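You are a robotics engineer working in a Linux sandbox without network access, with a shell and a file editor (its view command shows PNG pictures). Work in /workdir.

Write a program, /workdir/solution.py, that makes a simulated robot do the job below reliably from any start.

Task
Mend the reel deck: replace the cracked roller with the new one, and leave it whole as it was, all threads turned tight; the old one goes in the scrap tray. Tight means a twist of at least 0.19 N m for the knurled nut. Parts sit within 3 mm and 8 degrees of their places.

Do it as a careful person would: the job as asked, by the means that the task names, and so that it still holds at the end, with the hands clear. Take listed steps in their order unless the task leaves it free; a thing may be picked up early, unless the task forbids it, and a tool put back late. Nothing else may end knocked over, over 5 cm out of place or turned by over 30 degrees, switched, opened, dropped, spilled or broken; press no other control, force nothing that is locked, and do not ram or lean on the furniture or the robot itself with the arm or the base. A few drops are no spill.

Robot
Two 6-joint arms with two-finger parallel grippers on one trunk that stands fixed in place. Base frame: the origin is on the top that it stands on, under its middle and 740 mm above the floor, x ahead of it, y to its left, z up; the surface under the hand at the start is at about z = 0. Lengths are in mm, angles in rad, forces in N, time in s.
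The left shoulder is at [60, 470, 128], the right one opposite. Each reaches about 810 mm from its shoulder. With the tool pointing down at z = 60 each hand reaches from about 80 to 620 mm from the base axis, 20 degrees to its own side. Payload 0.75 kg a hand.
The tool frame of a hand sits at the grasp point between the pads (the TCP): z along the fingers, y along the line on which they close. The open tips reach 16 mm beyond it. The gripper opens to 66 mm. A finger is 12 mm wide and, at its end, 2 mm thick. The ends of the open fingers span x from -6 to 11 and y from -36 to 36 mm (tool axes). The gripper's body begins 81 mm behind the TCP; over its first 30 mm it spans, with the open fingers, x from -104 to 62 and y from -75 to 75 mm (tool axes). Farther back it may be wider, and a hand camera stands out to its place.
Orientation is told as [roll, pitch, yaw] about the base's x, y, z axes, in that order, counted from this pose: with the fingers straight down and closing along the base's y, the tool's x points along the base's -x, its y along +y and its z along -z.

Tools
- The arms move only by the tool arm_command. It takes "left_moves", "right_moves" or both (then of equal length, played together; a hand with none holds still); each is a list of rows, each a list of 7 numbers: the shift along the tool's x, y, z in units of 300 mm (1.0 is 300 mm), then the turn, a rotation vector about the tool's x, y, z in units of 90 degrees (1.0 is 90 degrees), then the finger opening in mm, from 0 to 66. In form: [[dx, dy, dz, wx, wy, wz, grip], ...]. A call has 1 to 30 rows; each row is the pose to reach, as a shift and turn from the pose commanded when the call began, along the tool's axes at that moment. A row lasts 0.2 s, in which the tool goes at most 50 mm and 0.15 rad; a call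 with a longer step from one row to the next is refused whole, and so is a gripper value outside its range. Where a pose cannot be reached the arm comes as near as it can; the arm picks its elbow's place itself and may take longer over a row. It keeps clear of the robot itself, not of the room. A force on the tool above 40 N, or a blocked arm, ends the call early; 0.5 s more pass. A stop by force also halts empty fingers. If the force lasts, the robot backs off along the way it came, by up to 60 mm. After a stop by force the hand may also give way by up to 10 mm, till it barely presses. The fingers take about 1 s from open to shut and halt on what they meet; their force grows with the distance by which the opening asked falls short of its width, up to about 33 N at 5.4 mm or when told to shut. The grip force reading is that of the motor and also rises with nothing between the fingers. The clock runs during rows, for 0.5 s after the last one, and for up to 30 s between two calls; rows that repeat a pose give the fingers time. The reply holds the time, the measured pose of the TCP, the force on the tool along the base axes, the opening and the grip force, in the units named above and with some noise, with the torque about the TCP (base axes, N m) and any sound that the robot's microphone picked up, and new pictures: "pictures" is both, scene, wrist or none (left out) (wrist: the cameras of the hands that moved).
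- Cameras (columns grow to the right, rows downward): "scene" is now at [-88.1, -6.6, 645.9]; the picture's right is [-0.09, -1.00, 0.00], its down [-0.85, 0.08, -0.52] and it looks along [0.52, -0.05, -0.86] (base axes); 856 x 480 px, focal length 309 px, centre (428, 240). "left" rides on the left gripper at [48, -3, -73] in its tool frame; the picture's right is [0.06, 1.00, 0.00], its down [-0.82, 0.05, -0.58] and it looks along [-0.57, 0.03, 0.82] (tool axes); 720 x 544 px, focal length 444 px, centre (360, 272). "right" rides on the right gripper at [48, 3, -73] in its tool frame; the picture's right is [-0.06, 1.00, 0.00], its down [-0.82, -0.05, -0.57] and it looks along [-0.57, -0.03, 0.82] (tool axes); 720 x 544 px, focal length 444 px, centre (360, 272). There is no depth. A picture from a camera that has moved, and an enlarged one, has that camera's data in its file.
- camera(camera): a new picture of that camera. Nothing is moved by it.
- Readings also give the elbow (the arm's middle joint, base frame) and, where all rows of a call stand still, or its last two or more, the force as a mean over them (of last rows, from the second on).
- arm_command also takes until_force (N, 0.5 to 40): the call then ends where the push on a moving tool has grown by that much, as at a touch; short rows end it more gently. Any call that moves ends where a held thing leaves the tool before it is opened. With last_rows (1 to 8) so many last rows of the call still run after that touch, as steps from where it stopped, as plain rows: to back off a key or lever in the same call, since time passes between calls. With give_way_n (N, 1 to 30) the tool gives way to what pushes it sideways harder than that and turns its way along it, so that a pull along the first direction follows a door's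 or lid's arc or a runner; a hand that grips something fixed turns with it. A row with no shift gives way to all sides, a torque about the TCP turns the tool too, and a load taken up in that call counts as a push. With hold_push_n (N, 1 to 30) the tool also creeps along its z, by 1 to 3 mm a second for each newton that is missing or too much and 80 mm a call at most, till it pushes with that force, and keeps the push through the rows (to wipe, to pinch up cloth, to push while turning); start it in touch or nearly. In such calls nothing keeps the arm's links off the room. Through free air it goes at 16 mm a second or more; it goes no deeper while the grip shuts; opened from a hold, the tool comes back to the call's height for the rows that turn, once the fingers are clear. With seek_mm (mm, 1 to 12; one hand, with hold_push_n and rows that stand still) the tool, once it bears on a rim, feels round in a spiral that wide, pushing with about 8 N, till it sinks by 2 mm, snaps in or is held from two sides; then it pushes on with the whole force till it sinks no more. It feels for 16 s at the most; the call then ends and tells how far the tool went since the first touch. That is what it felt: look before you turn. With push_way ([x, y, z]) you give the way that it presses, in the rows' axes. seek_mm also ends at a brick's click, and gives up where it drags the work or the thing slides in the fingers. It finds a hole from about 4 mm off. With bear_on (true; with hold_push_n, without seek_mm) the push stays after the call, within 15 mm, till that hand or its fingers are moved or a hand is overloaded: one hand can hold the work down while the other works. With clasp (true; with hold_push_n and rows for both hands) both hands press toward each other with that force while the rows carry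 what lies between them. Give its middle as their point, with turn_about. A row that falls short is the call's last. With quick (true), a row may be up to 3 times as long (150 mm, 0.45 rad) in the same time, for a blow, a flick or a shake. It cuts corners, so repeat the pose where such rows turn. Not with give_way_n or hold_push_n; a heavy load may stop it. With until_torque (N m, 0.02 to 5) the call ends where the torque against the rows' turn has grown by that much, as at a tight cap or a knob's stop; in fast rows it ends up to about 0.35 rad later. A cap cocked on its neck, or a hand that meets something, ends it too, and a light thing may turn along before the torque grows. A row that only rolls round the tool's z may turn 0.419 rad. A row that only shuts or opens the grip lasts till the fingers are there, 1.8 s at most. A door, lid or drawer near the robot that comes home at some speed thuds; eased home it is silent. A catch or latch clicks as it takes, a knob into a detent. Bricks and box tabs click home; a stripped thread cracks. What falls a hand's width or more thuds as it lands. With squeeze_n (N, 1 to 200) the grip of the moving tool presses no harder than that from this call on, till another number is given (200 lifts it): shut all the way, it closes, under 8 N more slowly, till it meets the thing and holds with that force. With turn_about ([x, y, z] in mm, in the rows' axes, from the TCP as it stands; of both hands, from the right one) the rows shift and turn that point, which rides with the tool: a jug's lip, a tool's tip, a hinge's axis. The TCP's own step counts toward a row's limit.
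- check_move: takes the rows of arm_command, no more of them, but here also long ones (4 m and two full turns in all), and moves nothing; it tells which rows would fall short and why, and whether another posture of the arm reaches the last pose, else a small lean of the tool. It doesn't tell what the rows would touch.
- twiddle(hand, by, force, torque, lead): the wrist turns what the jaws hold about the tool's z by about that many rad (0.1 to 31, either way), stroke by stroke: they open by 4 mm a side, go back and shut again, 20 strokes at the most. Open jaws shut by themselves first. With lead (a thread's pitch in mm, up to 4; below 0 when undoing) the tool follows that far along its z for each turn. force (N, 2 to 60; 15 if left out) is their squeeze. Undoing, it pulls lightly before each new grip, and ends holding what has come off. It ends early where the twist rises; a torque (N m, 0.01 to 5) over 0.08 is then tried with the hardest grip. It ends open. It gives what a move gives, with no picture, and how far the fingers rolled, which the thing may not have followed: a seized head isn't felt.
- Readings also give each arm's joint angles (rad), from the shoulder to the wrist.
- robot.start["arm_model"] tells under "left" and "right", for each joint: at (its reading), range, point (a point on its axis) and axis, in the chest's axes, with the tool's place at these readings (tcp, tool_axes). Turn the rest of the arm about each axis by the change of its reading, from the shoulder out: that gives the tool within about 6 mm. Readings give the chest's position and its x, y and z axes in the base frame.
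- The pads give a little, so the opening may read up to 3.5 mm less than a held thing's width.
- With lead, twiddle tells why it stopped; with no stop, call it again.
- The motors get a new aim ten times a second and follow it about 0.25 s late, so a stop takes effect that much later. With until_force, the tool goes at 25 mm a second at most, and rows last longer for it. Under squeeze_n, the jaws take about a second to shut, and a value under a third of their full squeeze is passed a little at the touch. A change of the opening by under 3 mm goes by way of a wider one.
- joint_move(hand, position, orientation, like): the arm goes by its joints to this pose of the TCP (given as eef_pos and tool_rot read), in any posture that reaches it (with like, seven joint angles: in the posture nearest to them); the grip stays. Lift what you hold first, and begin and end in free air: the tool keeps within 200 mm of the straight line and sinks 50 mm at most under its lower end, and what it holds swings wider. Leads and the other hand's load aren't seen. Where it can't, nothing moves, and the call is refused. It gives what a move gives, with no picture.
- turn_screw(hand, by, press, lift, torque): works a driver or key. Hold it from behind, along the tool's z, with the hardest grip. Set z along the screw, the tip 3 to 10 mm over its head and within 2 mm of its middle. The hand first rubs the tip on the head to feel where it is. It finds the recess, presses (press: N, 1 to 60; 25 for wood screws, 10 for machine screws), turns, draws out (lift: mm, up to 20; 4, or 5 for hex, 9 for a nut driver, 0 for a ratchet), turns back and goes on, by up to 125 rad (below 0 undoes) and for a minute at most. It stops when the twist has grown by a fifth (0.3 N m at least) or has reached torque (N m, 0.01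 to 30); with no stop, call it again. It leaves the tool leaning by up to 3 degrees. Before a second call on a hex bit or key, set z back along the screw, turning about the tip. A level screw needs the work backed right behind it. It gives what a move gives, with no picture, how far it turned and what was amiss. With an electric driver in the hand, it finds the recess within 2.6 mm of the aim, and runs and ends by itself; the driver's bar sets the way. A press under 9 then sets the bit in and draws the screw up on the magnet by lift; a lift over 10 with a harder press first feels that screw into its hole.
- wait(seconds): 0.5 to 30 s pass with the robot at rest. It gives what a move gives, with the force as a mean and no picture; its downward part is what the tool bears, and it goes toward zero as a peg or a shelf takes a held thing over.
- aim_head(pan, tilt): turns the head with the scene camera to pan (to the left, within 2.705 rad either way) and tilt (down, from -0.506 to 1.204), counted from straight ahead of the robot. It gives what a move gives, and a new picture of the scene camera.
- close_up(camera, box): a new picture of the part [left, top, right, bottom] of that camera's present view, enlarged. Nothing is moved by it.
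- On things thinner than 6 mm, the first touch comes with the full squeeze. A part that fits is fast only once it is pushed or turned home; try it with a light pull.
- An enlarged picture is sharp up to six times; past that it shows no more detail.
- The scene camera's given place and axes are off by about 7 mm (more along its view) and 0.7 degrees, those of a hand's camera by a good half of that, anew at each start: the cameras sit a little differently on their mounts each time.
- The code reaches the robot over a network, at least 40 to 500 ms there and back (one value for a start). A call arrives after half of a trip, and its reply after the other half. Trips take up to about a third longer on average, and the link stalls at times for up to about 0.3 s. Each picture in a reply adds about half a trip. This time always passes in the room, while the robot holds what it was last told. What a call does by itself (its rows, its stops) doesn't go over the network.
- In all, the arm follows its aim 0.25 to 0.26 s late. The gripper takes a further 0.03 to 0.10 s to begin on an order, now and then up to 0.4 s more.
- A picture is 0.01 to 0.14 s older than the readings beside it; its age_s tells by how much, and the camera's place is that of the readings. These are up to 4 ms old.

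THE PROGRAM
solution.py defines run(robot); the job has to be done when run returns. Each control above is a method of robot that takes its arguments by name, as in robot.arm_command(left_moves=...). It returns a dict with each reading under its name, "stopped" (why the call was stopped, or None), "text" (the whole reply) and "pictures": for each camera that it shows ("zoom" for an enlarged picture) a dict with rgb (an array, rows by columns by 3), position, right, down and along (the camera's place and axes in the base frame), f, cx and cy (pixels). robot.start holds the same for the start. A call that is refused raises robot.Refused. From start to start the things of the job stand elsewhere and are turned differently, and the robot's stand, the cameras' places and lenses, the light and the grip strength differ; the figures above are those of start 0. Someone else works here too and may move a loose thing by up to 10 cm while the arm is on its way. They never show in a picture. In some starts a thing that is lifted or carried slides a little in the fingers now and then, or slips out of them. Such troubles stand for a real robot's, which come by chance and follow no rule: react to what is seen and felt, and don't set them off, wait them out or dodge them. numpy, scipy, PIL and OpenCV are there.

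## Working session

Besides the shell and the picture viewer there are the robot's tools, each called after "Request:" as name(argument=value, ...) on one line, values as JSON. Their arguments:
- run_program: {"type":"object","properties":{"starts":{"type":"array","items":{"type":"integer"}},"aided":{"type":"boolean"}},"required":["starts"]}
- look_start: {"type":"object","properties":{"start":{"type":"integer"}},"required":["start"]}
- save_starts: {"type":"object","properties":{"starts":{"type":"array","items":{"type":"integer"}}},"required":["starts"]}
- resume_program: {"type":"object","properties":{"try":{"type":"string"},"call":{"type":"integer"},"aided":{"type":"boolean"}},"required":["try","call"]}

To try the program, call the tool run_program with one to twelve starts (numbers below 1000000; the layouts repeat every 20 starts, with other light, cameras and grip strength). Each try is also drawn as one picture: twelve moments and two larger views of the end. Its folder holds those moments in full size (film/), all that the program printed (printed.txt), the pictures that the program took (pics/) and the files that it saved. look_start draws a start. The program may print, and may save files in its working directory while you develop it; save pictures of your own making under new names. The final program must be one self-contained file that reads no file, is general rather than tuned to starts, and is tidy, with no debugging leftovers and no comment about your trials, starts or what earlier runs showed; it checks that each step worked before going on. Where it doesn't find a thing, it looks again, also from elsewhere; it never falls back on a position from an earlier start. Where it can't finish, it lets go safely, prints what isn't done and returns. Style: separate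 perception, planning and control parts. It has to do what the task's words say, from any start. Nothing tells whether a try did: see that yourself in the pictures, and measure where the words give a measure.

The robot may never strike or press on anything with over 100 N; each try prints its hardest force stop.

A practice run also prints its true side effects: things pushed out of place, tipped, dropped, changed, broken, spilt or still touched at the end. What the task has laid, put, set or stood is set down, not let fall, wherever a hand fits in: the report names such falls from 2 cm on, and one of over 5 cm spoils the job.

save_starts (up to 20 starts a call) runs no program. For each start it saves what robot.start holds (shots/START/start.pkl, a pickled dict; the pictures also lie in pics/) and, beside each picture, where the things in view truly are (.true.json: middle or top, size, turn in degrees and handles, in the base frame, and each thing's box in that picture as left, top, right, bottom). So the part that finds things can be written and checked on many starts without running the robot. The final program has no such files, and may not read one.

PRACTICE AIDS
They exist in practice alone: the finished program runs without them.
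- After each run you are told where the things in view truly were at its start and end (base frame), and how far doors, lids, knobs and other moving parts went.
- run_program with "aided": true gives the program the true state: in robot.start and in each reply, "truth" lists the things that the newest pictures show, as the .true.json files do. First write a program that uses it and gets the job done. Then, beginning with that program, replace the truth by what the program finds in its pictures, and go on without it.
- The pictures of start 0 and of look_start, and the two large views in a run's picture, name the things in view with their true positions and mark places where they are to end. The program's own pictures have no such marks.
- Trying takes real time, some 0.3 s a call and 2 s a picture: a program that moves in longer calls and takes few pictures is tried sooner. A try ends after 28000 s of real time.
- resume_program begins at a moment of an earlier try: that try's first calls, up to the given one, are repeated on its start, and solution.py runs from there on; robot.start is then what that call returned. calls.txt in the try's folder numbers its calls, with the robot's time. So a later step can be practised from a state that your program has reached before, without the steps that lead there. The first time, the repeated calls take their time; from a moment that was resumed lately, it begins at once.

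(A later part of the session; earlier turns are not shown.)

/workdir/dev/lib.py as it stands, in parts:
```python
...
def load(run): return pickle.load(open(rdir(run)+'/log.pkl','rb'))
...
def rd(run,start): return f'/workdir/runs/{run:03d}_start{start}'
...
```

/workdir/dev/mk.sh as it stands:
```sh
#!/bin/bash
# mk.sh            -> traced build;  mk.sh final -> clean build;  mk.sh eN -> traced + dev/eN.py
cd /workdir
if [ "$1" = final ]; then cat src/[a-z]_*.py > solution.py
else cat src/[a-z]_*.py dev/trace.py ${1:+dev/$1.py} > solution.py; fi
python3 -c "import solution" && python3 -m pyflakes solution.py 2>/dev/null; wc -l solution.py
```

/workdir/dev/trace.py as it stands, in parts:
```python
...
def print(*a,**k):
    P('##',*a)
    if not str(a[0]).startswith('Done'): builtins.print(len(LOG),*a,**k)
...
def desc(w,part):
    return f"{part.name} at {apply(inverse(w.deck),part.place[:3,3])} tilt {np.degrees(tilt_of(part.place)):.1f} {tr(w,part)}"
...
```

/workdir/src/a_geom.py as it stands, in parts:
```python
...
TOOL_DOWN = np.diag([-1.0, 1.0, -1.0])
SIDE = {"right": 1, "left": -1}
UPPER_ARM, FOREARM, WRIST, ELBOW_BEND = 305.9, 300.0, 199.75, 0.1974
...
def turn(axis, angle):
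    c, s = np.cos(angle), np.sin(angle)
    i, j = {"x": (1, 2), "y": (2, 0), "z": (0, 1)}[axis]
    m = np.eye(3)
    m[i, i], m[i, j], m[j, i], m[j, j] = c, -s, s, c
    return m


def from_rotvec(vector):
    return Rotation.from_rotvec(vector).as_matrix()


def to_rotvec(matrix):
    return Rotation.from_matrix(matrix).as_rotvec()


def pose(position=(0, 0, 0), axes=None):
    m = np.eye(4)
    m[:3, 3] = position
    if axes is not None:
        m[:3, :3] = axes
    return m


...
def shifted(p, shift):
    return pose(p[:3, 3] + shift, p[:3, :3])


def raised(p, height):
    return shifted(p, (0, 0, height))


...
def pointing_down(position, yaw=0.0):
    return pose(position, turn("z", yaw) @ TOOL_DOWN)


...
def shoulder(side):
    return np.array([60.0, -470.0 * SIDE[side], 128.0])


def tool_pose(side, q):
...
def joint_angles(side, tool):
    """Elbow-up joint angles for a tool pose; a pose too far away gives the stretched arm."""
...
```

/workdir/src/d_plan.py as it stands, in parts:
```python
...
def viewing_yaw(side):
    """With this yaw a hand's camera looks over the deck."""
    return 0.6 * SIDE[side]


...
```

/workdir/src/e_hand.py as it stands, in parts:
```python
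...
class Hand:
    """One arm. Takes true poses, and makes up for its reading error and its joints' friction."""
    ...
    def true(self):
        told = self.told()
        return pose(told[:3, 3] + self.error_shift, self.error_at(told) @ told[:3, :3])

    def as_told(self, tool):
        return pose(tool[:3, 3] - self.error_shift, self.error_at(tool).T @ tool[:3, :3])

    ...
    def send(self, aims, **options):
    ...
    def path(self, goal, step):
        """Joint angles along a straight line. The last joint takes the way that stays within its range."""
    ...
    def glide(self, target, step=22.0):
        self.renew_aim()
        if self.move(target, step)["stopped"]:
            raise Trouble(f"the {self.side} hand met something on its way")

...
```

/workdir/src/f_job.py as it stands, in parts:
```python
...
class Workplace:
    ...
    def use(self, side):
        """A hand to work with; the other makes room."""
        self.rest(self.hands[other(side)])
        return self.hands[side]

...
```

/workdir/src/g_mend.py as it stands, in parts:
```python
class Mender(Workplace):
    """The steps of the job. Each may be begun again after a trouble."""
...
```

```bash
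cd /workdir && for s in $(seq 1 12); do echo "== $s $(grep -m1 find_deck runs/013_start$s/printed.txt | cut -c1-120)"; grep -v "^\[" runs/013_start$s/printed.txt | grep -v "^Done" | sort | uniq -c | head -5; grep -c "out of reach" runs/013_start$s/printed.txt; done; grep -n -B7 -A2 "does not get to its place" runs/013_start4/printed.txt | cut -c1-250
```

```text
== 1 [8 t13] find_deck -> True 309/356 (array([370.19, 10.19, 0. ]), np.float64(-0.4768615976705354))
      1 Stopped: the cracked roller is not where it was seen. Not done: put the cracked roller in the scrap tray, fit the new roller, fit the cover, fit and tighten the right nut, fit and tighten the left nut, bring the hands clear.
      4 the cracked roller is not where it was seen; trying again
0
== 2 [9 t13] find_deck -> True 321/356 (array([380.36, -24.67, 0. ]), np.float64(0.15375975233145228))
0
== 3 [9 t13] find_deck -> True 312/356 (array([369.03, 17.3 , 0. ]), np.float64(-0.17638388825909276))
      1 Stopped: the cracked roller is not where it was seen. Not done: put the cracked roller in the scrap tray, fit the new roller, fit the cover, fit and tighten the right nut, fit and tighten the left nut, bring the hands clear.
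      4 the cracked roller is not where it was seen; trying again
      1 the right hand cannot get at the right nut; trying again
      1 the right nut slipped out of the fingers; trying again
0
== 4 [8 t13] find_deck -> True 334/356 (array([364.56, 15.08, 0. ]), np.float64(0.07241749605634994))
      3 the left hand does not get to its place; trying again
0
== 5 [8 t14] find_deck -> True 322/356 (array([305.3 , 31.66, 0. ]), np.float64(0.435179956650701))
      1 Stopped: neither hand can get at the left nut. Not done: take off the left nut, take off the right nut, take off the cover, put the cracked roller in the scrap tray, fit the new roller, fit the cover, fit and tighten the right nut, fit and tighten the left nut, bring the hands clear.
      3 neither hand can get at the left nut; trying again
      1 the left nut slipped out of the fingers; trying again
0
== 6 [8 t13] find_deck -> True 323/356 (array([331.8 , 20.89, 0. ]), np.float64(0.4204183914465986))
0
== 7 [10 t14] find_deck -> True 312/356 (array([369.35, -28.79, 0. ]), np.float64(-0.16800915672412475))
0
== 8 [8 t14] find_deck -> True 322/356 (array([317.64, -61.13, 0. ]), np.float64(1.2372449086467516))
      1 Stopped: neither hand can get at the left nut. Not done: take off the left nut, take off the right nut, take off the cover, put the cracked roller in the scrap tray, fit the new roller, fit the cover, fit and tighten the right nut, fit and tighten the left nut, bring the hands clear.
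      3 neither hand can get at the left nut; trying again
      1 the left nut slipped out of the fingers; trying again
0
== 9 [7 t13] find_deck -> True 330/356 (array([373.63, -24.63, 0. ]), np.float64(-0.03401782383690499))
      1 Stopped: neither hand can get at the right nut. Not done: fit and tighten the right nut, fit and tighten the left nut, bring the hands clear.
      4 neither hand can get at the right nut; trying again
      1 the right nut slipped out of the fingers; trying again
0
== 10 [7 t11] find_deck -> True 336/356 (array([318.2 , 21.98, 0. ]), np.float64(0.5849811765672919))
0
== 11 [10 t14] find_deck -> True 330/356 (array([315.6 , -79.32, 0. ]), np.float64(-0.02566841724086775))
0
== 12 [9 t14] find_deck -> True 333/356 (array([305.51, 31.11, -0. ]), np.float64(-0.13770194070815417))
0
82-Done: take off the cover.
83-[250 t414] take left cracked roller
84-[250 t414]  pick left cracked roller
85-[257 t426]    look pic31 tcp [-42.88 -24.23 140.8 ] Fz -4.4 deck 106/108 d[-0.67 -0.49 0.22] 0.55deg
86-[257 t426]   sight -> True 75/103 75/103 cracked roller at [-41.53 -25.03 65.63] tilt 0.2 | T [328.0, -5.0, 75.0] err [ 0.4 -0.1 -0.4] yaw -90.0 tilt 0
87-[263 t435]    look pic32 tcp [-43.02 -25.66 113.4 ] Fz 3.3 deck 55/59 d[ 0.06 -0.42 -0.1 ] 0.20deg
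88-[263 t435]   sight -> True 76/103 cracked roller at [-41.67 -25.25 65.89] tilt 1.0 | T [328.0, -5.0, 75.0] err [ 0.5 -0.2 -0.1] yaw -90.0 tilt 0
89:the left hand does not get to its place; trying again
90-[269 t444] take left cracked roller
91-[269 t444]  pick left cracked roller
--
146-[388 t619]  look pic65 tcp [-43.34 -2.41 125.97] Fz 3.7 deck 241/272 d[-0.09 -0.42 -0.06] 0.19deg held 48/58 [ 1.5 0.01 30.96] [ 0.3 -0.1] w23.0 cover at [-43.14 -0.7 95.03] tilt 0.5 | T [327.0, 19.0, 109.0] err [-0.2 0.3 -0.5] yaw -90.0 tilt 0
147-[395 t626]  watch_cover -> deck 243/272 cover 70/84 range 1.0037 d [-0.4 1.6 -2.46] rot [1.99 0.49 0.4 ] cover at [-46.34 4.07 101.72] tilt 2.1 | T [323.0, 23.0, 116.0] err [ 0.8 0.6 -0.8] yaw -90.0 tilt 2
148-[395 t626]  look pic67 tcp [-45.79 2.27 132.22] Fz 3.7 deck 243/272 d[-0.36 1.68 -2.46] 0.19deg held 48/58 [ 1.35 -0.11 30.52] [-1.1 -0.3] w23.0 cover at [-46.34 4.07 101.72] tilt 2.1 | T [323.0, 23.0, 116.0] err [ 0.8 0.6 -0.8] yaw -90.0 tilt 2
149-[402 t633]  watch_cover -> deck 241/272 cover 68/84 range 1.0037 d [ 0.48 -0.86 2.02] rot [ 0.26 0.38 -0.12] cover at [-42.15 1.07 99.1 ] tilt 0.5 | T [328.0, 21.0, 113.0] err [-0.1 0. -0.4] yaw -90.0 tilt 1
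150-[402 t633]  look pic69 tcp [-41.77 0.22 129.84] Fz 1.1 deck 241/272 d[ 0.43 -0.65 2.03] 0.41deg held 47/58 [ 1.28 -0.03 30.73] [-1.1 -0.3] w23.0 cover at [-42.15 1.07 99.1 ] tilt 0.5 | T [328.0, 21.0, 113.0] err [-0.1 0. -0.4] yaw -90.0 tilt 1
151-[407 t638]  watch_cover -> deck 240/272 cover 69/84 range 1.0037 d [ 0.24 -0.1 0.18] rot [-0.12 -0.14 -0.21] cover at [-41.35 -0.51 98.16] tilt 0.2 | T [328.0, 19.0, 112.0] err [ 0.6 0.5 -0.3] yaw -90.0 tilt 0
152-[407 t638]  look pic71 tcp [-41.36 -1.16 129.22] Fz -2.2 deck 240/272 d[ 0.2 -0.27 0.18] 0.35deg held 49/58 [ 1.19 0.06 31.04] [-0.9 -0.2] w23.0 cover at [-41.35 -0.51 98.16] tilt 0.2 | T [328.0, 19.0, 112.0] err [ 0.6 0.5 -0.3] yaw -90.0 tilt 0
153:the left hand does not get to its place; trying again
154-[413 t647] take left cover
155-[413 t647] insert left cover
156-[416 t648]  watch_cover -> deck 193/272 cover 70/84 range 1.0037 d [0.89 0.27 0.18] rot [-0.19 -0.11 -0.01] cover at [-41.61 0.28 132.45] tilt 0.2 | T [328.0, 20.0, 147.0] err [ 0.4 0.3 -1.1] yaw -90.0 tilt 1
157-[416 t648]  look pic73 tcp [-41.53 -0.31 163.3 ] Fz -8.3 deck 193/272 d[0.73 0.45 0.18] 0.45deg held 48/58 [ 1.22 -0.03 30.84] [-1. -0.2] w23.0 cover at [-41.61 0.28 132.45] tilt 0.2 | T [328.0, 20.0, 147.0] err [ 0.4 0.3 -1.1] yaw -90.0 tilt 1
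158-[423 t656]  watch_cover -> deck 238/272 cover 67/84 range 1.0037 d [-0.39 -0.58 -0.99] rot [ 0.06 0. -0.12] cover at [-42.71 0.12 106.49] tilt 0.1 | T [327.0, 20.0, 121.0] err [ 0.3 0.1 -1. ] yaw -90.0 tilt 1
159-[423 t656]  look pic75 tcp [-42.42 -0.62 136.91] Fz -3.1 deck 238/272 d[-0.39 -0.52 -0.99] 0.23deg held 44/57 [ 1.36 -0.18 30.4 ] [-1.2 -0.2] w23.0 cover at [-42.71 0.12 106.49] tilt 0.1 | T [327.0, 20.0, 121.0] err [ 0.3 0.1 -1. ] yaw -90.0 tilt
160:the left hand does not get to its place; trying again
161-[429 t665] take left cover
162-[429 t665] insert left cover
```

```bash
cd /workdir && python3 - <<'E'
import json,glob
for s in range(20):
    f=glob.glob(f'/workdir/shots/{s}/pics/*scene.true.json')[0]
    d=json.load(open(f)); d=d if isinstance(d,list) else d['things']
    g={t['name']:t for t in d}
    print(s,*[(n[:6],g[n]['centre'][:2],g[n]['yaw']) for n in('portable reel deck','scrap tray','new roller','reel deck leaflet') if n in g],[n for n in g if n not in('portable reel deck','scrap tray','new roller','reel deck leaflet','knurled nut','head cover','spares board','scrap tray inside')])
E
```

```text
0 ('portab', [370.0, -30.0], -90.0) ('scrap ', [321.0, 264.0], -70.0) ('new ro', [395.0, -323.0], -61.0) ('reel d', [655.0, -11.0], -91.0) []
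1 ('portab', [370.0, 20.0], -90.0) ('scrap ', [405.0, 362.0], -100.0) ('new ro', [362.0, -173.0], -120.0) ('reel d', [645.0, 98.0], -88.0) []
2 ('portab', [370.0, -30.0], -90.0) ('scrap ', [461.0, 312.0], -80.0) ('new ro', [327.0, -354.0], 65.0) ('reel d', [677.0, -19.0], -88.0) []
3 ('portab', [370.0, 20.0], -90.0) ('scrap ', [437.0, 302.0], -76.0) ('new ro', [231.0, -276.0], -26.0) ('reel d', [662.0, -12.0], -95.0) []
4 ('portab', [370.0, 20.0], -90.0) ('scrap ', [326.0, 343.0], -120.0) ('new ro', [381.0, -307.0], -8.0) ('reel d', [656.0, -53.0], -88.0) []
5 ('portab', [320.0, 20.0], -90.0) ('scrap ', [349.0, 305.0], -85.0) ('new ro', [227.0, -334.0], -54.0) ('reel d', [600.0, 144.0], -86.0) []
6 ('portab', [320.0, 20.0], -90.0) ('scrap ', [415.0, 337.0], -84.0) ('new ro', [214.0, -251.0], -140.0) ('reel d', [595.0, -11.0], -89.0) []
7 ('portab', [370.0, -30.0], -90.0) ('scrap ', [332.0, 245.0], -76.0) ('new ro', [282.0, -271.0], 141.0) ('reel d', [672.0, 60.0], -93.0) []
8 ('portab', [320.0, -80.0], -90.0) ('scrap ', [359.0, 234.0], -95.0) ('new ro', [297.0, -315.0], -28.0) ('reel d', [620.0, -66.0], -85.0) []
9 ('portab', [370.0, -30.0], -90.0) ('scrap ', [357.0, 312.0], -58.0) ('new ro', [336.0, -370.0], 135.0) ('reel d', [619.0, 92.0], -87.0) []
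10 ('portab', [320.0, 20.0], -90.0) ('scrap ', [428.0, 337.0], -97.0) ('new ro', [277.0, -258.0], 142.0) ('reel d', [609.0, -5.0], -87.0) []
11 ('portab', [320.0, -80.0], -90.0) ('scrap ', [321.0, 226.0], -91.0) ('new ro', [330.0, -298.0], -54.0) ('reel d', [611.0, -83.0], -92.0) ['patch lead', 'return box leaflet', 'red tape gun']
12 ('portab', [320.0, 20.0], -90.0) ('scrap ', [320.0, 351.0], -101.0) ('new ro', [349.0, -302.0], -104.0) ('reel d', [571.0, 89.0], -94.0) []
13 ('portab', [320.0, -30.0], -90.0) ('scrap ', [288.0, 300.0], -95.0) ('new ro', [193.0, -339.0], -137.0) ('reel d', [620.0, 7.0], -93.0) []
14 ('portab', [320.0, 20.0], -90.0) ('scrap ', [292.0, 355.0], -59.0) ('new ro', [191.0, -259.0], 49.0) ('reel d', [573.0, 54.0], -91.0) []
15 ('portab', [370.0, -30.0], -90.0) ('scrap ', [462.0, 261.0], -88.0) ('new ro', [235.0, -218.0], 71.0) ('reel d', [658.0, 10.0], -92.0) []
16 ('portab', [320.0, 20.0], -90.0) ('scrap ', [270.0, 365.0], -63.0) ('new ro', [329.0, -190.0], 99.0) ('reel d', [617.0, -88.0], -89.0) []
17 ('portab', [370.0, -30.0], -90.0) ('scrap ', [322.0, 318.0], -59.0) ('new ro', [323.0, -333.0], -12.0) ('reel d', [664.0, 52.0], -94.0) []
18 ('portab', [370.0, -30.0], -90.0) ('scrap ', [407.0, 300.0], -85.0) ('new ro', [229.0, -231.0], 1.0) ('reel d', [659.0, 7.0], -91.0) []
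19 ('portab', [370.0, -30.0], -90.0) ('scrap ', [405.0, 296.0], -60.0) ('new ro', [281.0, -373.0], -95.0) ('reel d', [642.0, 33.0], -85.0) []
```

```bash
cd /workdir && cat > /tmp/a.py <<'E'
exec(open('/workdir/dev/lib.py').read())
L=pickle.load(open(rd(13,4)+'/log.pkl','rb'))
for n,name,kw,r in L:
    if (256<=n<=270 or 402<=n<=414 or 422<=n<=430) and 'left_eef_pos' in r and name!='camera' and name!='close_up':
        rows=kw.get('left_moves')
        q=np.array(r['left_joint angles'])
        print(n,name,f"t{r['clock']:.1f}",len(rows) if rows else '',np.array(rows[-1][:3])*300 if rows else '',np.degrees(np.array(rows[-1][3:6])*np.pi/2) if rows else '',np.array(r['left_eef_pos']),np.round(q[[0,1,3,4,5,6]]*1000).astype(int),r['left_ft_force'],r['stopped'] or '')
E
python3 /tmp/a.py
```

```text
256 arm_command t425.5 2 [-1.45 -1.27 18.47] [-0.81  1.63 -0.04] [326.6  -4.1 137.4] [1054  744  731   12 1674  456] [-9.8, 17.6, -4.4] 
258 arm_command t428.7 2 [  1.54   0.56 -15.86] [-0.18  0.34  0.05] [325.2  -3.9 154.2] [1056  749  667   12 1733  459] [-13.7, 23.9, -7.9] 
259 arm_command t430.8 7 [-2.32  2.1   1.54] [ -0.69  -0.5  -33.85] [328.7  -5.9 153.5] [1056  784  604    2 1766 1040] [-13.8, 24.8, -8.9] 
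260 arm_command t432.2 3 [ 2.11  1.53 28.19] [ 1.73 -0.64 -0.17] [327.   -4.9 105.3] [1058  752  824    2 1583 1054] [13.9, -25.2, 2.4] 
261 arm_command t433.4 2 [-0.51 -0.03 -2.32] [ 0.48 -0.21  0.53] [327.   -5.  106.3] [1058  749  826    3 1581 1049] [9.8, -19.3, 0.7] 
262 arm_command t434.6 2 [-0.57  0.03 -2.54] [ 0.45 -0.26  0.08] [326.4  -5.1 110.1] [1056  733  843    9 1567 1047] [13.5, -24.3, 3.3] 
264 arm_command t436.4 3 [ 1.    3.52 57.14] [-2.34  2.79  0.14] [327.7  -5.9  78.8] [1051  761  895   21 1499 1033] [1.7, -4.6, 5.3] 
265 arm_command t437.6 2 [ -0.35  -0.71 -29.23] [ 2.72 -1.52  0.05] [329.4  -5.7  80.9] [1045  752  906   28 1487 1028] [12.2, -22.4, -0.4] 
266 arm_command t438.8 2 [ 4.42  3.35 -2.52] [-1.22  0.27 -0.1 ] [327.2  -1.7  84.1] [1045  744  911   24 1504 1030] [13.1, -22.8, 0.3] 
267 arm_command t439.9 2 [ -6.35 -12.51 -14.5 ] [ 3.3  -1.95  0.03] [331.6 -10.2  93.4] [1047  738  888   24 1485 1031] [5.1, -8.5, -3.1] 
268 arm_command t441.1 2 [ 8.94 14.97 43.15] [-5.42  3.53 -0.16] [326.   -2.5  78.9] [1049  747  922   26 1492 1031] [2.5, -2.1, 4.2] 
269 arm_command t444.1 11 [  0.94  -2.57 -84.12] [ 1.11 -0.68 -0.06] [324.9  -3.5 160.3] [1051  763  620   28 1772 1042] [-13.3, 24.0, -8.7] 
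270 arm_command t446.3 7 [  0.87   2.   -20.76] [ 1.15 -3.08 34.31] [327.6  -2.1 161.1] [1054  740  658    3 1740  450] [14.8, -25.2, 6.1] 
403 arm_command t635.9 2 [-1.97 -3.1   1.43] [-0.2   0.01  0.26] [326.7  18.3 128.5] [1025  627  970   31 1543 -557] [12.7, -20.8, 2.4] 
404 arm_command t637.1 2 [-0.11  0.44  0.53] [-0.13 -0.04  0.47] [326.6  18.5 127.5] [1028  625  977   26 1538 -557] [7.8, -11.7, 0.4] 
405 arm_command t638.2 2 [-1.35  4.61 20.43] [ 1.08  1.36 -0.35] [327.5  17.9 127.5] [1025  625  977   30 1531 -564] [-7.8, 11.4, -2.2] 
408 arm_command t640.9 2 [ 0.35 -0.22 -0.  ] [ 0.06  0.1  -0.34] [327.9  17.7 127.4] [1025  627  976   31 1531 -564] [-7.2, 9.2, -0.5] 
409 arm_command t642.0 2 [  4.07  -3.28 -20.86] [-0.87 -1.4  -0.11] [327.5  19.1 127. ] [1025  623  983   28 1532 -560] [11.3, -19.8, 1.4] 
410 arm_command t643.2 2 [-2.65  2.13 21.03] [1.07 1.6  0.31] [327.9  18.8 125.8] [1025  627  977   30 1534 -560] [-12.1, 18.2, -6.1] 
411 arm_command t644.4 2 [ -1.78  -3.67 -26.39] [-1.51 -2.44  0.44] [328.   15.7 131.1] [1026  627  962   31 1538 -562] [-1.5, 3.6, -8.0] 
412 arm_command t645.6 2 [ 1.54 -0.82  3.72] [ 0.15  0.23 -0.33] [327.9  15.6 131. ] [1026  627  963   31 1536 -562] [12.6, -21.3, 3.6] 
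413 arm_command t647.4 5 [-4.59  2.52 -9.05] [1.02 1.65 0.  ] [326.7  14.8 158.2] [1030  630  867   30 1627 -559] [-12.8, 20.8, -7.3] 
414 arm_command t648.5 2 [ 3.84  1.08 -4.  ] [ 0.4   0.57 -0.32] [326.6  18.3 161.4] [1025  630  855   33 1653 -559] [-13.0, 19.6, -8.3] 
424 arm_command t658.8 2 [ 3.6  -0.15 19.48] [ 0.43  0.7  -0.24] [327.1  19.1 123.5] [1023  635  974   33 1539 -559] [2.3, -4.6, 5.4] 
425 arm_command t660.0 2 [ -1.35  -3.14 -25.29] [-1.46 -2.35  0.87] [327.   18.3 123.3] [1025  632  977   31 1534 -560] [10.1, -16.9, 1.1] 
426 arm_command t661.2 2 [ -3.19   1.13 -14.03] [-0.56 -1.04  0.08] [327.5  16.8 135. ] [1026  632  941   31 1564 -560] [2.3, -2.9, -6.0] 
427 arm_command t662.4 2 [ 2.77 -1.62  9.97] [ 0.42  0.54 -0.07] [326.4  17.9 129.5] [1026  620  979   33 1532 -560] [13.7, -22.0, 2.9] 
428 arm_command t663.5 2 [-0.91  3.54 18.  ] [ 1.16  1.73 -0.28] [327.9  19.1 132. ] [1021  621  967   35 1546 -564] [-12.1, 19.0, -6.2] 
429 arm_command t665.3 5 [ -0.61  -0.81 -28.41] [-0.04 -0.05 -0.33] [328.6  18.2 158.7] [1021  630  864   35 1639 -555] [-12.3, 20.6, -7.9] 
430 arm_command t666.7 2 [-1.14 -1.83 -4.33] [0.14 0.22 0.26] [326.6  17.6 162.8] [1026  635  841   33 1663 -552] [-5.4, 11.5, -3.4] 
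```

```bash
cd /workdir && cat > dev/lag.py <<'E'
exec(open('/workdir/dev/lib.py').read())
def lags(run,start,side):
    L=pickle.load(open(rd(run,start)+'/log.pkl','rb'))
    aim=None; out=[]; qprev=None
    for n,name,kw,r in L:
        if side+'_eef_pos' not in r: continue
        told=pose(r[side+'_eef_pos'],Rotation.from_euler('xyz',r[side+'_tool_rot']).as_matrix()@TOOL_DOWN)
        q=joint_angles(side,told); qr=np.array(r[side+'_joint angles'])[[0,1,3,4,5,6]]
        moved=False; a0=aim
        if name=='joint_move' and kw['hand']==side:
            aim=pose(kw['position'],Rotation.from_euler('xyz',kw['orientation']).as_matrix()@TOOL_DOWN); moved=True
        elif name=='arm_command' and side+'_moves' in kw:
            row=np.array(kw[side+'_moves'][-1])
            if aim is not None: aim=aim@pose(row[:3]*300,from_rotvec(row[3:6]*np.pi/2))
            if r['stopped'] or 'out of reach' in r['text']: aim=None
            moved=True
        if moved and aim is not None and a0 is not None:
            qa=joint_angles(side,aim)
            out.append(dict(n=n,q=q,qr=qr,dq=q-qprev,lag=q-qa,da=qa-joint_angles(side,a0),w=r[side+'_gripper_width'],g=kw.get(side+'_moves',[[66]])[-1][-1],F=np.array(r[side+'_ft_force']),M=np.array(r[side+'_moment']),told=told,rows=len(kw.get(side+'_moves',[]))))
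        qprev=q
    return out
E
cat > /tmp/a.py <<'E'
exec(open('/workdir/dev/lag.py').read())
for o in lags(13,4,'left'):
    if 250<=o['n']<=275 or 395<=o['n']<=432: print(o['n'],o['rows'],'q',(o['q'][:3]*1000).round(),'da',(o['da'][:5]*1000).round(),'dq',(o['dq'][:5]*1000).round(),'lag',(o['lag'][:5]*1000).round())
E
python3 /tmp/a.py
```

```text
251 1 q [1355.  223. 1815.] da [0. 0. 0. 0. 0.] dq [-0. -2. -1. -1.  1.] lag [ 1. 43.  8. -2. -5.]
252 5 q [1354.  121. 1655.] da [   0.  -95. -172.    0.  261.] dq [  -1. -102. -160.    2.  258.] lag [ 1. 36. 21.  1. -9.]
253 11 q [1052.  764.  623.] da [ -301.   675. -1027.    14.   392.] dq [ -302.   643. -1033.    12.   402.] lag [-0.  4. 15. -1.  1.]
254 2 q [1052.  762.  713.] da [  1. -51. 108.   1. -80.] dq [ -0.  -2.  91.   1. -76.] lag [-2. 54. -2. -1.  6.]
255 2 q [1053.  741.  738.] da [ 2. -8.  0.  1. -3.] dq [  1. -21.  25.   0. -19.] lag [ -3.  41.  22.  -2. -11.]
256 2 q [1055.  739.  739.] da [  1.  43. -17.  -0.   6.] dq [ 2. -2.  1. -1. -0.] lag [ -2.  -4.  40.  -3. -16.]
258 2 q [1056.  746.  670.] da [  0.  15. -81.   0.  73.] dq [  1.   7. -69.   2.  61.] lag [ -1. -12.  52.  -1. -28.]
259 7 q [1056.  782.  605.] da [  0.  10. -13. -15.   5.] dq [  0.  36. -64. -12.  36.] lag [-1. 14.  0.  2.  3.]
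260 3 q [1058.  749.  828.] da [   0.  -77.  236.    5. -190.] dq [   2.  -33.  223.   -0. -185.] lag [  1.  58. -13.  -3.   8.]
261 2 q [1058.  746.  829.] da [-1. -8.  8.  1. -8.] dq [-0. -2.  1.  1. -1.] lag [  2.  64. -19.  -3.  15.]
262 2 q [1057.  731.  845.] da [-1. -8.  7.  0. -7.] dq [ -1. -16.  16.   5. -13.] lag [  2.  57. -10.   2.   9.]
264 3 q [1051.  758.  899.] da [ -9.  67.  69.  21. -76.] dq [ -6.  28.  54.  14. -69.] lag [  5.  17. -25.  -6.  16.]
265 2 q [1046.  749.  909.] da [ -2. -58.   8.   2.  -4.] dq [ -5.  -9.  10.   6. -12.] lag [  2.  66. -24.  -2.   8.]
266 2 q [1046.  740.  915.] da [ 6. -6.  2. -7. 24.] dq [ 1. -9.  6. -2. 18.] lag [ -4.  63. -20.   4.   3.]
267 2 q [1048.  737.  891.] da [  1.   0. -47.   0. -20.] dq [  2.  -4. -24.  -3. -20.] lag [-3. 60.  2.  1.  2.]
268 2 q [1049.  743.  926.] da [ 0. 56. 45.  5. 12.] dq [ 1.  7. 36.  4.  6.] lag [-3. 11. -7. -1. -3.]
269 11 q [1051.  759.  625.] da [   0.   19. -316.   -0.  275.] dq [   2.   16. -302.    2.  279.] lag [-1.  8.  7.  1.  1.]
270 7 q [1054.  740.  657.] da [  6. -62.  44. -22. -34.] dq [  3. -19.  33. -23. -28.] lag [-4. 51. -4. -0.  8.]
271 2 q [1058.  731.  740.] da [  0.  -7.  80.   4. -73.] dq [  4.  -9.  82.  -0. -75.] lag [-0. 50. -3. -5.  7.]
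273 2 q [1058.  746.  650.] da [  0.  54. -98.   0.  75.] dq [ -0.  15. -90.   4.  72.] lag [-0. 10.  6. -1.  4.]
274 7 q [1055.  772.  612.] da [ -4.  21. -32.  -5.  24.] dq [ -3.  26. -38.  -5.  20.] lag [ 1. 15.  0. -1.  0.]
275 4 q [1053.  745.  822.] da [   0.  -69.  220.    4. -184.] dq [  -2.  -27.  210.    2. -182.] lag [-0. 57. -9. -3.  2.]
396 2 q [1022.  625.  977.] da [-13. -56.  32.  14. -63.] dq [-10.  -7.  31.  15. -53.] lag [-1. 58. -7. -0.  9.]
397 2 q [1025.  620.  965.] da [  7.  -2. -25.  -6.   0.] dq [  3.  -6. -11.  -2.  -7.] lag [-5. 55.  7.  4.  2.]
398 2 q [1028.  623.  977.] da [ 0. 48. 24. -1. 16.] dq [ 4.  3. 11. -4.  9.] lag [-1. 10. -6.  1. -5.]
399 2 q [1026.  628.  970.] da [ -6.   0. -17.   5. -16.] dq [-2.  5. -7.  4. -7.] lag [ 2. 15.  4.  0.  4.]
400 2 q [1023.  629.  966.] da [ -2. -46.  16.  -4.  15.] dq [-3.  1. -3. -2. 22.] lag [  1.  62. -15.   2.  12.]
403 2 q [1025.  625.  973.] da [ 8. -1.  6. -4. -7.] dq [ 2. -4.  6. -1. -8.] lag [ -6.  59. -15.   4.  11.]
404 2 q [1027.  623.  979.] da [ 0.  0.  2. -2. -4.] dq [ 2. -2.  6. -5. -5.] lag [ -4.  57. -10.   0.   9.]
405 2 q [1025.  622.  980.] da [ -6.  50. -20.   4.   0.] dq [-2. -1.  2.  4. -6.] lag [ 0.  6. 11.  0.  2.]
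408 2 q [1024.  624.  978.] da [0. 0. 0. 0. 2.] dq [-0.  2. -3.  0.  1.] lag [0. 8. 8. 0. 1.]
409 2 q [1024.  620.  986.] da [  0. -53.  23.   0.   1.] dq [-0. -4.  9. -2. -2.] lag [-0. 57. -6. -1. -2.]
410 2 q [1023.  625.  981.] da [  0.  52. -21.   1.   3.] dq [-1.  5. -5.  1.  3.] lag [-1. 10.  9. -1. -1.]
411 2 q [1026.  626.  962.] da [  6. -50.   0.  -0.  -0.] dq [  2.   1. -19.   2.   6.] lag [ -5.  62. -10.   1.   5.]
412 2 q [1026.  626.  963.] da [  0.  -3.  17.   0. -10.] dq [ 0. -1.  1.  1. -2.] lag [ -5.  64. -26.   1.  13.]
413 5 q [1029.  628.  868.] da [   0.   59. -134.   -0.  109.] dq [  4.   3. -95.  -3.  91.] lag [-1.  8. 12. -1. -4.]
414 2 q [1025.  628.  858.] da [ -6.   0. -13.   1.  25.] dq [ -4.  -0. -10.   3.  24.] lag [ 1.  7. 15.  1. -5.]
417 3 q [1024.  626.  944.] da [   0.  -57.  121.    0. -102.] dq [ -1.  -2.  87.  -1. -83.] lag [ -0.  62. -19.  -0.  14.]
418 2 q [1030.  633.  957.] da [ 7. 55.  2. -0. -1.] dq [  6.   7.  12.   0. -10.] lag [-1. 15. -9. -0.  6.]
419 2 q [1029.  611.  957.] da [ -6. -53. -32.   0.  17.] dq [ -2. -22.   0.   0.  -2.] lag [  3.  46.  23.   0. -14.]
420 2 q [1026.  621.  952.] da [-2. 49. -7.  0.  7.] dq [-2.  9. -5. -1.  6.] lag [  3.   6.  25.  -0. -15.]
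421 2 q [1025.  623.  951.] da [ 0.  5. -4. -0.  3.] dq [-1.  3. -1.  2.  3.] lag [  2.   4.  27.   2. -15.]
424 2 q [1023.  632.  976.] da [ -2.   1.  64.   0. -50.] dq [ -2.   9.  26.   1. -26.] lag [  1.  13. -11.   2.   9.]
425 2 q [1024.  632.  977.] da [  5. -48.  -0.  -0.   0.] dq [ 2.  0.  0. -2. -4.] lag [ -2.  61. -10.   1.   5.]
426 2 q [1025.  628.  945.] da [  0.  -5. -38.   1.  22.] dq [  1.  -4. -32.  -0.  25.] lag [-1. 62. -4. -1.  8.]
427 2 q [1026.  618.  981.] da [  0.  -2.  37.   1. -23.] dq [  1. -10.  36.  -0. -30.] lag [-0. 54. -5. -2.  2.]
428 2 q [1021.  620.  969.] da [ -4.  51. -29.   1.  15.] dq [ -5.   2. -12.   2.  14.] lag [-1.  6. 12. -1.  1.]
429 5 q [1021.  627.  868.] da [  0.   3. -99.  -0.  96.] dq [  -0.    7. -101.    0.   92.] lag [-1. 10.  9. -1. -3.]
430 2 q [1025.  633.  845.] da [  4.   7. -27.   0.  24.] dq [  4.   5. -23.  -0.  23.] lag [-1.  9. 13. -1. -4.]
```

```bash
cd /workdir && cat >> dev/lag.py <<'E'
def jac(side,q):
    T=tool_pose(side,q); J=np.zeros((6,6))
    for i in range(6):
        d=np.zeros(6); d[i]=1e-5; U=tool_pose(side,q+d)
        J[:3,i]=(U[:3,3]-T[:3,3])/1e-5/1000; J[3:,i]=to_rotvec(U[:3,:3]@T[:3,:3].T)/1e-5
    return J
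E
cat > /tmp/a.py <<'E'
exec(open('/workdir/dev/lag.py').read())
import matplotlib; 
E
python3 /tmp/a.py 2>&1 | tail -1
cat > /tmp/a.py <<'E'
exec(open('/workdir/dev/lag.py').read())
for st,side in((4,'left'),(4,'right'),(2,'right'),(6,'left')):
    O=lags(13,st,side)
    tau=np.array([jac(side,o['q']).T@np.r_[o['F'],o['M']] for o in O]); lag=np.array([o['lag'] for o in O]); q=np.array([o['q'] for o in O])
    ok=q[:,2]>1.25
    print(st,side,ok.sum(),len(O))
    for i in range(6):
        A=np.c_[tau[ok,i],np.ones(ok.sum())]
        c=np.linalg.lstsq(A,lag[ok,i],rcond=None)[0]
        print('  j',i,'give mrad/Nm',(c[0]*1000).round(1),'off',(c[1]*1000).round(1),'res',((lag[ok,i]-A@c).std()*1000).round(1),'sd',(lag[ok,i].std()*1000).round(1),'tau sd',tau[ok,i].std().round(3), 'qr-q',((np.array([o['qr'] for o in O])-q)[ok,i].std()*1000).round(1))
    if st==4 and side=='left':
        for o,t in zip(O,tau):
            if 253<=o['n']<=268 or 403<=o['n']<=421: print(o['n'],o['rows'],'q2',o['q'][2].round(2),'da',(o['da'][1:5]*1000).round(),'dq',(o['dq'][1:5]*1000).round(),'lag',(o['lag'][1:5]*1000).round(),'tau',t[1:5])
E
python3 /tmp/a.py
```

```text
ModuleNotFoundError: No module named 'matplotlib'
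4 left 268 374
  j 0 give mrad/Nm 5.0 off 0.6 res 2.7 sd 3.1 tau sd 0.319 qr-q 0.7
  j 1 give mrad/Nm 5.7 off 20.8 res 17.0 sd 19.8 tau sd 1.766 qr-q 0.8
  j 2 give mrad/Nm 1.9 off 6.3 res 5.8 sd 8.1 tau sd 2.97 qr-q 1.1
  j 3 give mrad/Nm 2.7 off -0.4 res 2.5 sd 2.5 tau sd 0.152 qr-q 1.0
  j 4 give mrad/Nm -0.2 off 0.4 res 4.9 sd 5.0 tau sd 1.869 qr-q 1.3
  j 5 give mrad/Nm 61.8 off 1.8 res 4.5 sd 6.1 tau sd 0.067 qr-q 1.1
253 11 q2 0.62 da [  675. -1027.    14.   392.] dq [  643. -1033.    12.   402.] lag [ 4. 15. -1.  1.] tau [2.95 5.75 0.03 5.03]
254 2 q2 0.71 da [-51. 108.   1. -80.] dq [ -2.  91.   1. -76.] lag [54. -2. -1.  6.] tau [-2.49 -6.61 -0.12 -5.91]
255 2 q2 0.74 da [-8.  0.  1. -3.] dq [-21.  25.   0. -19.] lag [ 41.  22.  -2. -11.] tau [-1.42 -5.08  0.01 -4.77]
256 2 q2 0.74 da [ 43. -17.  -0.   6.] dq [-2.  1. -1. -0.] lag [ -4.  40.  -3. -16.] tau [ 2.07  4.63 -0.04  3.88]
258 2 q2 0.67 da [ 15. -81.   0.  73.] dq [  7. -69.   2.  61.] lag [-12.  52.  -1. -28.] tau [ 3.24  6.23 -0.    5.17]
259 7 q2 0.61 da [ 10. -13. -15.   5.] dq [ 36. -64. -12.  36.] lag [14.  0.  2.  3.] tau [ 3.86  6.44 -0.14  5.37]
260 3 q2 0.83 da [ -77.  236.    5. -190.] dq [ -33.  223.   -0. -185.] lag [ 58. -13.  -3.   8.] tau [-1.65 -6.21 -0.06 -5.43]
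261 2 q2 0.83 da [-8.  8.  1. -8.] dq [-2.  1.  1. -1.] lag [ 64. -19.  -3.  15.] tau [-0.72 -4.43  0.09 -4.19]
262 2 q2 0.85 da [-8.  7.  0. -7.] dq [-16.  16.   5. -13.] lag [ 57. -10.   2.   9.] tau [-1.98 -6.27 -0.08 -5.24]
264 3 q2 0.9 da [ 67.  69.  21. -76.] dq [ 28.  54.  14. -69.] lag [ 17. -25.  -6.  16.] tau [-2.83 -2.36  0.14 -0.65]
265 2 q2 0.91 da [-58.   8.   2.  -4.] dq [ -9.  10.   6. -12.] lag [ 66. -24.  -2.   8.] tau [-0.79 -5.45  0.02 -4.9 ]
266 2 q2 0.92 da [-6.  2. -7. 24.] dq [-9.  6. -2. 18.] lag [ 63. -20.   4.   3.] tau [-1.52 -6.2   0.12 -5.45]
267 2 q2 0.89 da [  0. -47.   0. -20.] dq [ -4. -24.  -3. -20.] lag [60.  2.  1.  2.] tau [ 1.68 -0.89  0.01 -1.65]
268 2 q2 0.93 da [56. 45.  5. 12.] dq [ 7. 36.  4.  6.] lag [11. -7. -1. -3.] tau [-2.71 -2.22 -0.33 -0.88]
403 2 q2 0.97 da [-1.  6. -4. -7.] dq [-4.  6. -1. -8.] lag [ 59. -15.   4.  11.] tau [-0.97 -5.51  0.11 -4.59]
404 2 q2 0.98 da [ 0.  2. -2. -4.] dq [-2.  6. -5. -5.] lag [ 57. -10.   0.   9.] tau [-0.01 -2.85 -0.02 -2.6 ]
405 2 q2 0.98 da [ 50. -20.   4.   0.] dq [-1.  2.  4. -6.] lag [ 6. 11.  0.  2.] tau [1.49 3.88 0.08 3.09]
408 2 q2 0.98 da [0. 0. 0. 2.] dq [ 2. -3.  0.  1.] lag [8. 8. 0. 1.] tau [0.53 2.84 0.18 2.58]
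409 2 q2 0.99 da [-53.  23.   0.   1.] dq [-4.  9. -2. -2.] lag [57. -6. -1. -2.] tau [-1.04 -5.5   0.23 -4.84]
410 2 q2 0.98 da [ 52. -21.   1.   3.] dq [ 5. -5.  1.  3.] lag [10.  9. -1. -1.] tau [3.19 6.36 0.18 4.3 ]
411 2 q2 0.96 da [-50.   0.  -0.  -0.] dq [  1. -19.   2.   6.] lag [ 62. -10.   1.   5.] tau [ 3.9   2.91 -0.21  0.49]
412 2 q2 0.96 da [ -3.  17.   0. -10.] dq [-1.  1.  1. -2.] lag [ 64. -26.   1.  13.] tau [-1.52 -5.86  0.05 -4.65]
413 5 q2 0.87 da [  59. -134.   -0.  109.] dq [  3. -95.  -3.  91.] lag [ 8. 12. -1. -4.] tau [2.83 6.26 0.12 4.62]
414 2 q2 0.86 da [  0. -13.   1.  25.] dq [ -0. -10.   3.  24.] lag [ 7. 15.  1. -5.] tau [3.29 6.3  0.02 4.43]
417 3 q2 0.94 da [ -57.  121.    0. -102.] dq [ -2.  87.  -1. -83.] lag [ 62. -19.  -0.  14.] tau [-1.21 -5.98  0.21 -5.  ]
418 2 q2 0.96 da [55.  2. -0. -1.] dq [  7.  12.   0. -10.] lag [15. -9. -0.  6.] tau [-2.01 -1.14 -0.15  0.18]
419 2 q2 0.96 da [-53. -32.   0.  17.] dq [-22.   0.   0.  -2.] lag [ 46.  23.   0. -14.] tau [ 0.97 -1.97  0.17 -2.43]
420 2 q2 0.95 da [49. -7.  0.  7.] dq [ 9. -5. -1.  6.] lag [  6.  25.  -0. -15.] tau [2.75 5.9  0.06 4.06]
421 2 q2 0.95 da [ 5. -4. -0.  3.] dq [ 3. -1.  2.  3.] lag [  4.  27.   2. -15.] tau [1.57 4.27 0.03 3.33]
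4 right 35 267
  j 0 give mrad/Nm 10.8 off -1.4 res 4.8 sd 5.7 tau sd 0.281 qr-q 0.9
  j 1 give mrad/Nm 7.7 off 12.5 res 9.1 sd 16.5 tau sd 1.796 qr-q 0.8
  j 2 give mrad/Nm 2.7 off 6.2 res 4.6 sd 7.9 tau sd 2.349 qr-q 0.8
  j 3 give mrad/Nm -2.1 off 0.7 res 2.6 sd 2.6 tau sd 0.179 qr-q 0.9
  j 4 give mrad/Nm 2.1 off 0.3 res 5.6 sd 6.1 tau sd 1.182 qr-q 1.1
  j 5 give mrad/Nm 15.3 off -1.1 res 6.5 sd 6.5 tau sd 0.044 qr-q 1.1
2 right 231 271
  j 0 give mrad/Nm 4.3 off 0.4 res 2.1 sd 2.5 tau sd 0.303 qr-q 0.8
  j 1 give mrad/Nm 5.6 off 18.9 res 12.0 sd 15.9 tau sd 1.869 qr-q 0.8
  j 2 give mrad/Nm 1.9 off 7.0 res 4.3 sd 6.2 tau sd 2.405 qr-q 1.1
  j 3 give mrad/Nm 2.1 off -0.4 res 2.3 sd 2.4 tau sd 0.155 qr-q 1.0
  j 4 give mrad/Nm -0.4 off -0.3 res 4.4 sd 4.4 tau sd 1.282 qr-q 1.3
  j 5 give mrad/Nm 68.7 off 0.2 res 4.2 sd 6.8 tau sd 0.077 qr-q 1.1
6 left 246 294
  j 0 give mrad/Nm 5.5 off -0.8 res 3.4 sd 3.8 tau sd 0.314 qr-q 0.7
  j 1 give mrad/Nm 6.5 off 17.5 res 13.4 sd 16.8 tau sd 1.56 qr-q 0.8
  j 2 give mrad/Nm 1.8 off 8.0 res 5.3 sd 6.8 tau sd 2.383 qr-q 1.0
  j 3 give mrad/Nm 4.0 off -1.7 res 3.0 sd 3.1 tau sd 0.171 qr-q 0.9
  j 4 give mrad/Nm -0.9 off -2.3 res 4.9 sd 5.1 tau sd 1.437 qr-q 1.3
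  j 5 give mrad/Nm 60.7 off 1.2 res 4.2 sd 5.8 tau sd 0.067 qr-q 1.0
```

```bash
cd /workdir && cat > /tmp/a.py <<'E'
exec(open('/workdir/dev/lag.py').read())
A=[]
for st in range(1,13):
  for side in SIDE:
    O=lags(13,st,side)
    for o in O:
        T=o['told']; w=(T[:3,3]-WRIST*T[:3,2]-shoulder(side))/1000
        h=turn('z',np.arctan2(w[1],w[0])); up=h@turn('y',o['q'][1]+ELBOW_BEND)[:,2]*UPPER_ARM/1000
        o['t1']=np.cross(w,o['F'])@h[:,1]; o['t2']=np.cross(w-up,o['F'])@h[:,1]; o['st']=st
    ok=[o for o in O if o['q'][2]>1.6]
    if len(ok)<20: ok=[o for o in O if o['q'][2]>1.3]
    c=np.polyfit([o['t2'] for o in ok],[o['lag'][2] for o in ok],1)
    print(st,side,len(ok),'give',(c*1000).round(1),'res',np.std([o['lag'][2]-np.polyval(c,o['t2']) for o in ok]).round(4)*1000)
    for o in O: o['dev']=(o['lag'][2]-np.polyval(c,o['t2']))*1000
    A+=O
pickle.dump(A,open('/tmp/lags.pkl','wb'))
for lo,hi in((.5,.7),(.7,.85),(.85,1),(1,1.15),(1.15,1.3),(1.3,1.6),(1.6,2),(2,2.7)):
    for nm,f in(('big+',lambda o:o['da'][2]>.05),('sm+',lambda o:.004<o['da'][2]<.05),('sm-',lambda o:-.004>o['da'][2]>-.05),('big-',lambda o:o['da'][2]<-.05)):
        d=[o['dev'] for o in A if lo<o['q'][2]<=hi and f(o)]
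        if d: print(lo,hi,nm,len(d),np.percentile(d,[5,25,50,75,95]).round())
E
python3 /tmp/a.py
```

```text
1 right 11 give [3.  3.5] res 3.3
1 left 22 give [3.  5.5] res 3.8
2 right 52 give [3.7 6.2] res 3.1
2 left 38 give [3.6 4.6] res 3.1
3 right 12 give [2.8 3.6] res 3.2
3 left 21 give [3.4 4. ] res 3.9
4 right 35 give [3.5 5.8] res 4.1000000000000005
4 left 62 give [3.9 4.1] res 4.6
5 right 6 give [6.3 5.5] res 1.6
5 left 88 give [3.3 5.1] res 3.7
6 right 39 give [3.5 5.2] res 3.7
6 left 39 give [3.5 8.3] res 5.6
7 right 49 give [3.7 3.9] res 3.1
7 left 41 give [3.8 6. ] res 2.7
8 right 2 give [4.8 5.2] res 0.0
8 left 5 give [2.4 3.8] res 1.2
9 right 64 give [3.5 5.8] res 4.6
9 left 29 give [2.5 6. ] res 3.7
10 right 38 give [3.8 5.9] res 5.2
10 left 46 give [3.2 5.6] res 4.3
11 right 229 give [3.6 5.7] res 3.7
11 left 45 give [3.6 6. ] res 5.0
12 right 36 give [3.6 4.4] res 4.4
12 left 54 give [3.8 4.1] res 4.0
0.5 0.7 sm+ 1 [-7. -7. -7. -7. -7.]
0.5 0.7 sm- 2 [-8. -6. -4. -2. -0.]
0.5 0.7 big- 5 [-27.  -3.  -1.   8.  36.]
0.7 0.85 big+ 6 [-13. -12.  -7.  -3.  -1.]
0.7 0.85 sm+ 6 [-31. -19. -10.  -5.  -0.]
0.7 0.85 sm- 6 [-4. -2. -1.  5. 26.]
0.7 0.85 big- 13 [-12.  -2.   8.  17.  24.]
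0.85 1 big+ 23 [-23. -12.  -6.   2.   5.]
0.85 1 sm+ 47 [-24. -13.  -7.  -2.   6.]
0.85 1 sm- 55 [-15.  -4.   2.   8.  16.]
0.85 1 big- 52 [-6.  1.  5. 11. 17.]
1 1.15 big+ 48 [-10.  -6.  -2.   5.  11.]
1 1.15 sm+ 101 [-14.  -6.  -2.   3.  10.]
1 1.15 sm- 124 [-6. -1.  4.  8. 13.]
1 1.15 big- 63 [-8. -0.  5.  9. 15.]
1.15 1.3 big+ 34 [-11.  -4.  -0.   2.   5.]
1.15 1.3 sm+ 105 [-13.  -6.  -2.   2.   7.]
1.15 1.3 sm- 95 [-7. -1.  5.  9. 15.]
1.15 1.3 big- 37 [-7. -1.  3.  7. 11.]
1.3 1.6 big+ 69 [-9. -4. -1.  2.  8.]
1.3 1.6 sm+ 285 [-11.  -4.  -1.   2.   8.]
1.3 1.6 sm- 287 [-5. -1.  2.  6. 12.]
1.3 1.6 big- 67 [-6.  1.  2.  5. 11.]
1.6 2 big+ 111 [-8. -3. -1.  2.  5.]
1.6 2 sm+ 89 [-7. -4. -1.  2.  5.]
1.6 2 sm- 81 [-7. -1.  1.  4.  7.]
1.6 2 big- 68 [-5. -1.  2.  4.  8.]
2 2.7 big+ 113 [-8. -3. -1.  1.  5.]
2 2.7 sm+ 70 [-8. -3.  0.  3.  7.]
2 2.7 sm- 70 [-5. -1.  0.  2.  5.]
2 2.7 big- 62 [-4. -1.  1.  3.  6.]
```

```bash
cd /workdir && cat > dev/e7.py <<'E'

MODE={'w':0,'amp':0.014}
def move(self, target, step=22.0, free=True, **options):
    q, *path = self.path(self.as_told(target), step)
    aim, way, aims = self.aim, np.zeros(6), []
    for wanted in path:
        moves = np.abs(wanted - q) > 0.0012
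        way = np.where(moves, np.sign(wanted - q), way)
        q = np.where(moves, wanted, q)
        aim = np.where(moves, q - np.where(way > 0, self.rest_rising, self.rest_falling), aim)
        aims.append(aim)
    known = self.aim_known
    inward=1 if q[1]-aim[1]>(self.rest_rising[1]+self.rest_falling[1])/2 else -1
    aims+=[aim+(0,inward*MODE['amp'],0,0,0,0),aim]*MODE['w']
    for first in range(0, len(aims), 26):
        rows = aims[first:first + 26]
        reply = self.send(rows + rows[-1:], **options)
        if reply["stopped"]:
            return reply
    if free and known and self.aim_known:
        lag = joint_angles(self.side, self.told()) - self.aim
        self.rest_rising += 0.7 * (way > 0) * np.clip(lag - self.rest_rising, -0.012, 0.012)
        self.rest_falling += 0.7 * (way < 0) * np.clip(lag - self.rest_falling, -0.012, 0.012)
    return reply
Hand.move=move
def _run(robot):
    m=Mender(robot)
    for side in ('left','right'):
        h=m.use(side)
        for radial in (520,440):
          base=pointing_down(shoulder(side)*(1,1,0)+(radial*.5,radial*.866*SIDE[side],150),viewing_yaw(side))
          for w in (0,1,3):
            MODE['w']=w; rng=np.random.default_rng(1); res=[]; first=[]; worst=[]; fin=[]; desc=[]
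            for rep in range(4):
                h.glide(raised(base,45)); h.glide(raised(base,12))
                for k in range(3):
                    t=shifted(base,rng.normal(0,1,3)); ms=[]
                    for n in range(5):
                        h.glide(t); miss=h.true()[:3,3]-t[:3,3]; ms.append((np.hypot(*miss[:2]),abs(miss[2])))
                        if ms[-1][0]<.5 and ms[-1][1]<1.2: break
                    res.append(len(ms)); first.append(ms[0]); worst.append(np.max(ms,0)); fin.append(ms[-1])
                h.move(raised(t,-10),step=2,free=False); miss=h.true()[:3,3]-raised(t,-10)[:3,3]; desc.append((np.hypot(*miss[:2]),abs(miss[2])))
            builtins.print(side,radial,'q2',h.aim[2].round(2),'w',w,'tries',np.mean(res).round(1),'first',np.mean(first,0),'worst',np.max(worst,0),'final',np.mean(fin,0),np.max(fin,0),'desc',np.mean(desc,0),np.max(desc,0))
E
dev/mk.sh e7
```

```text
1565 solution.py
```

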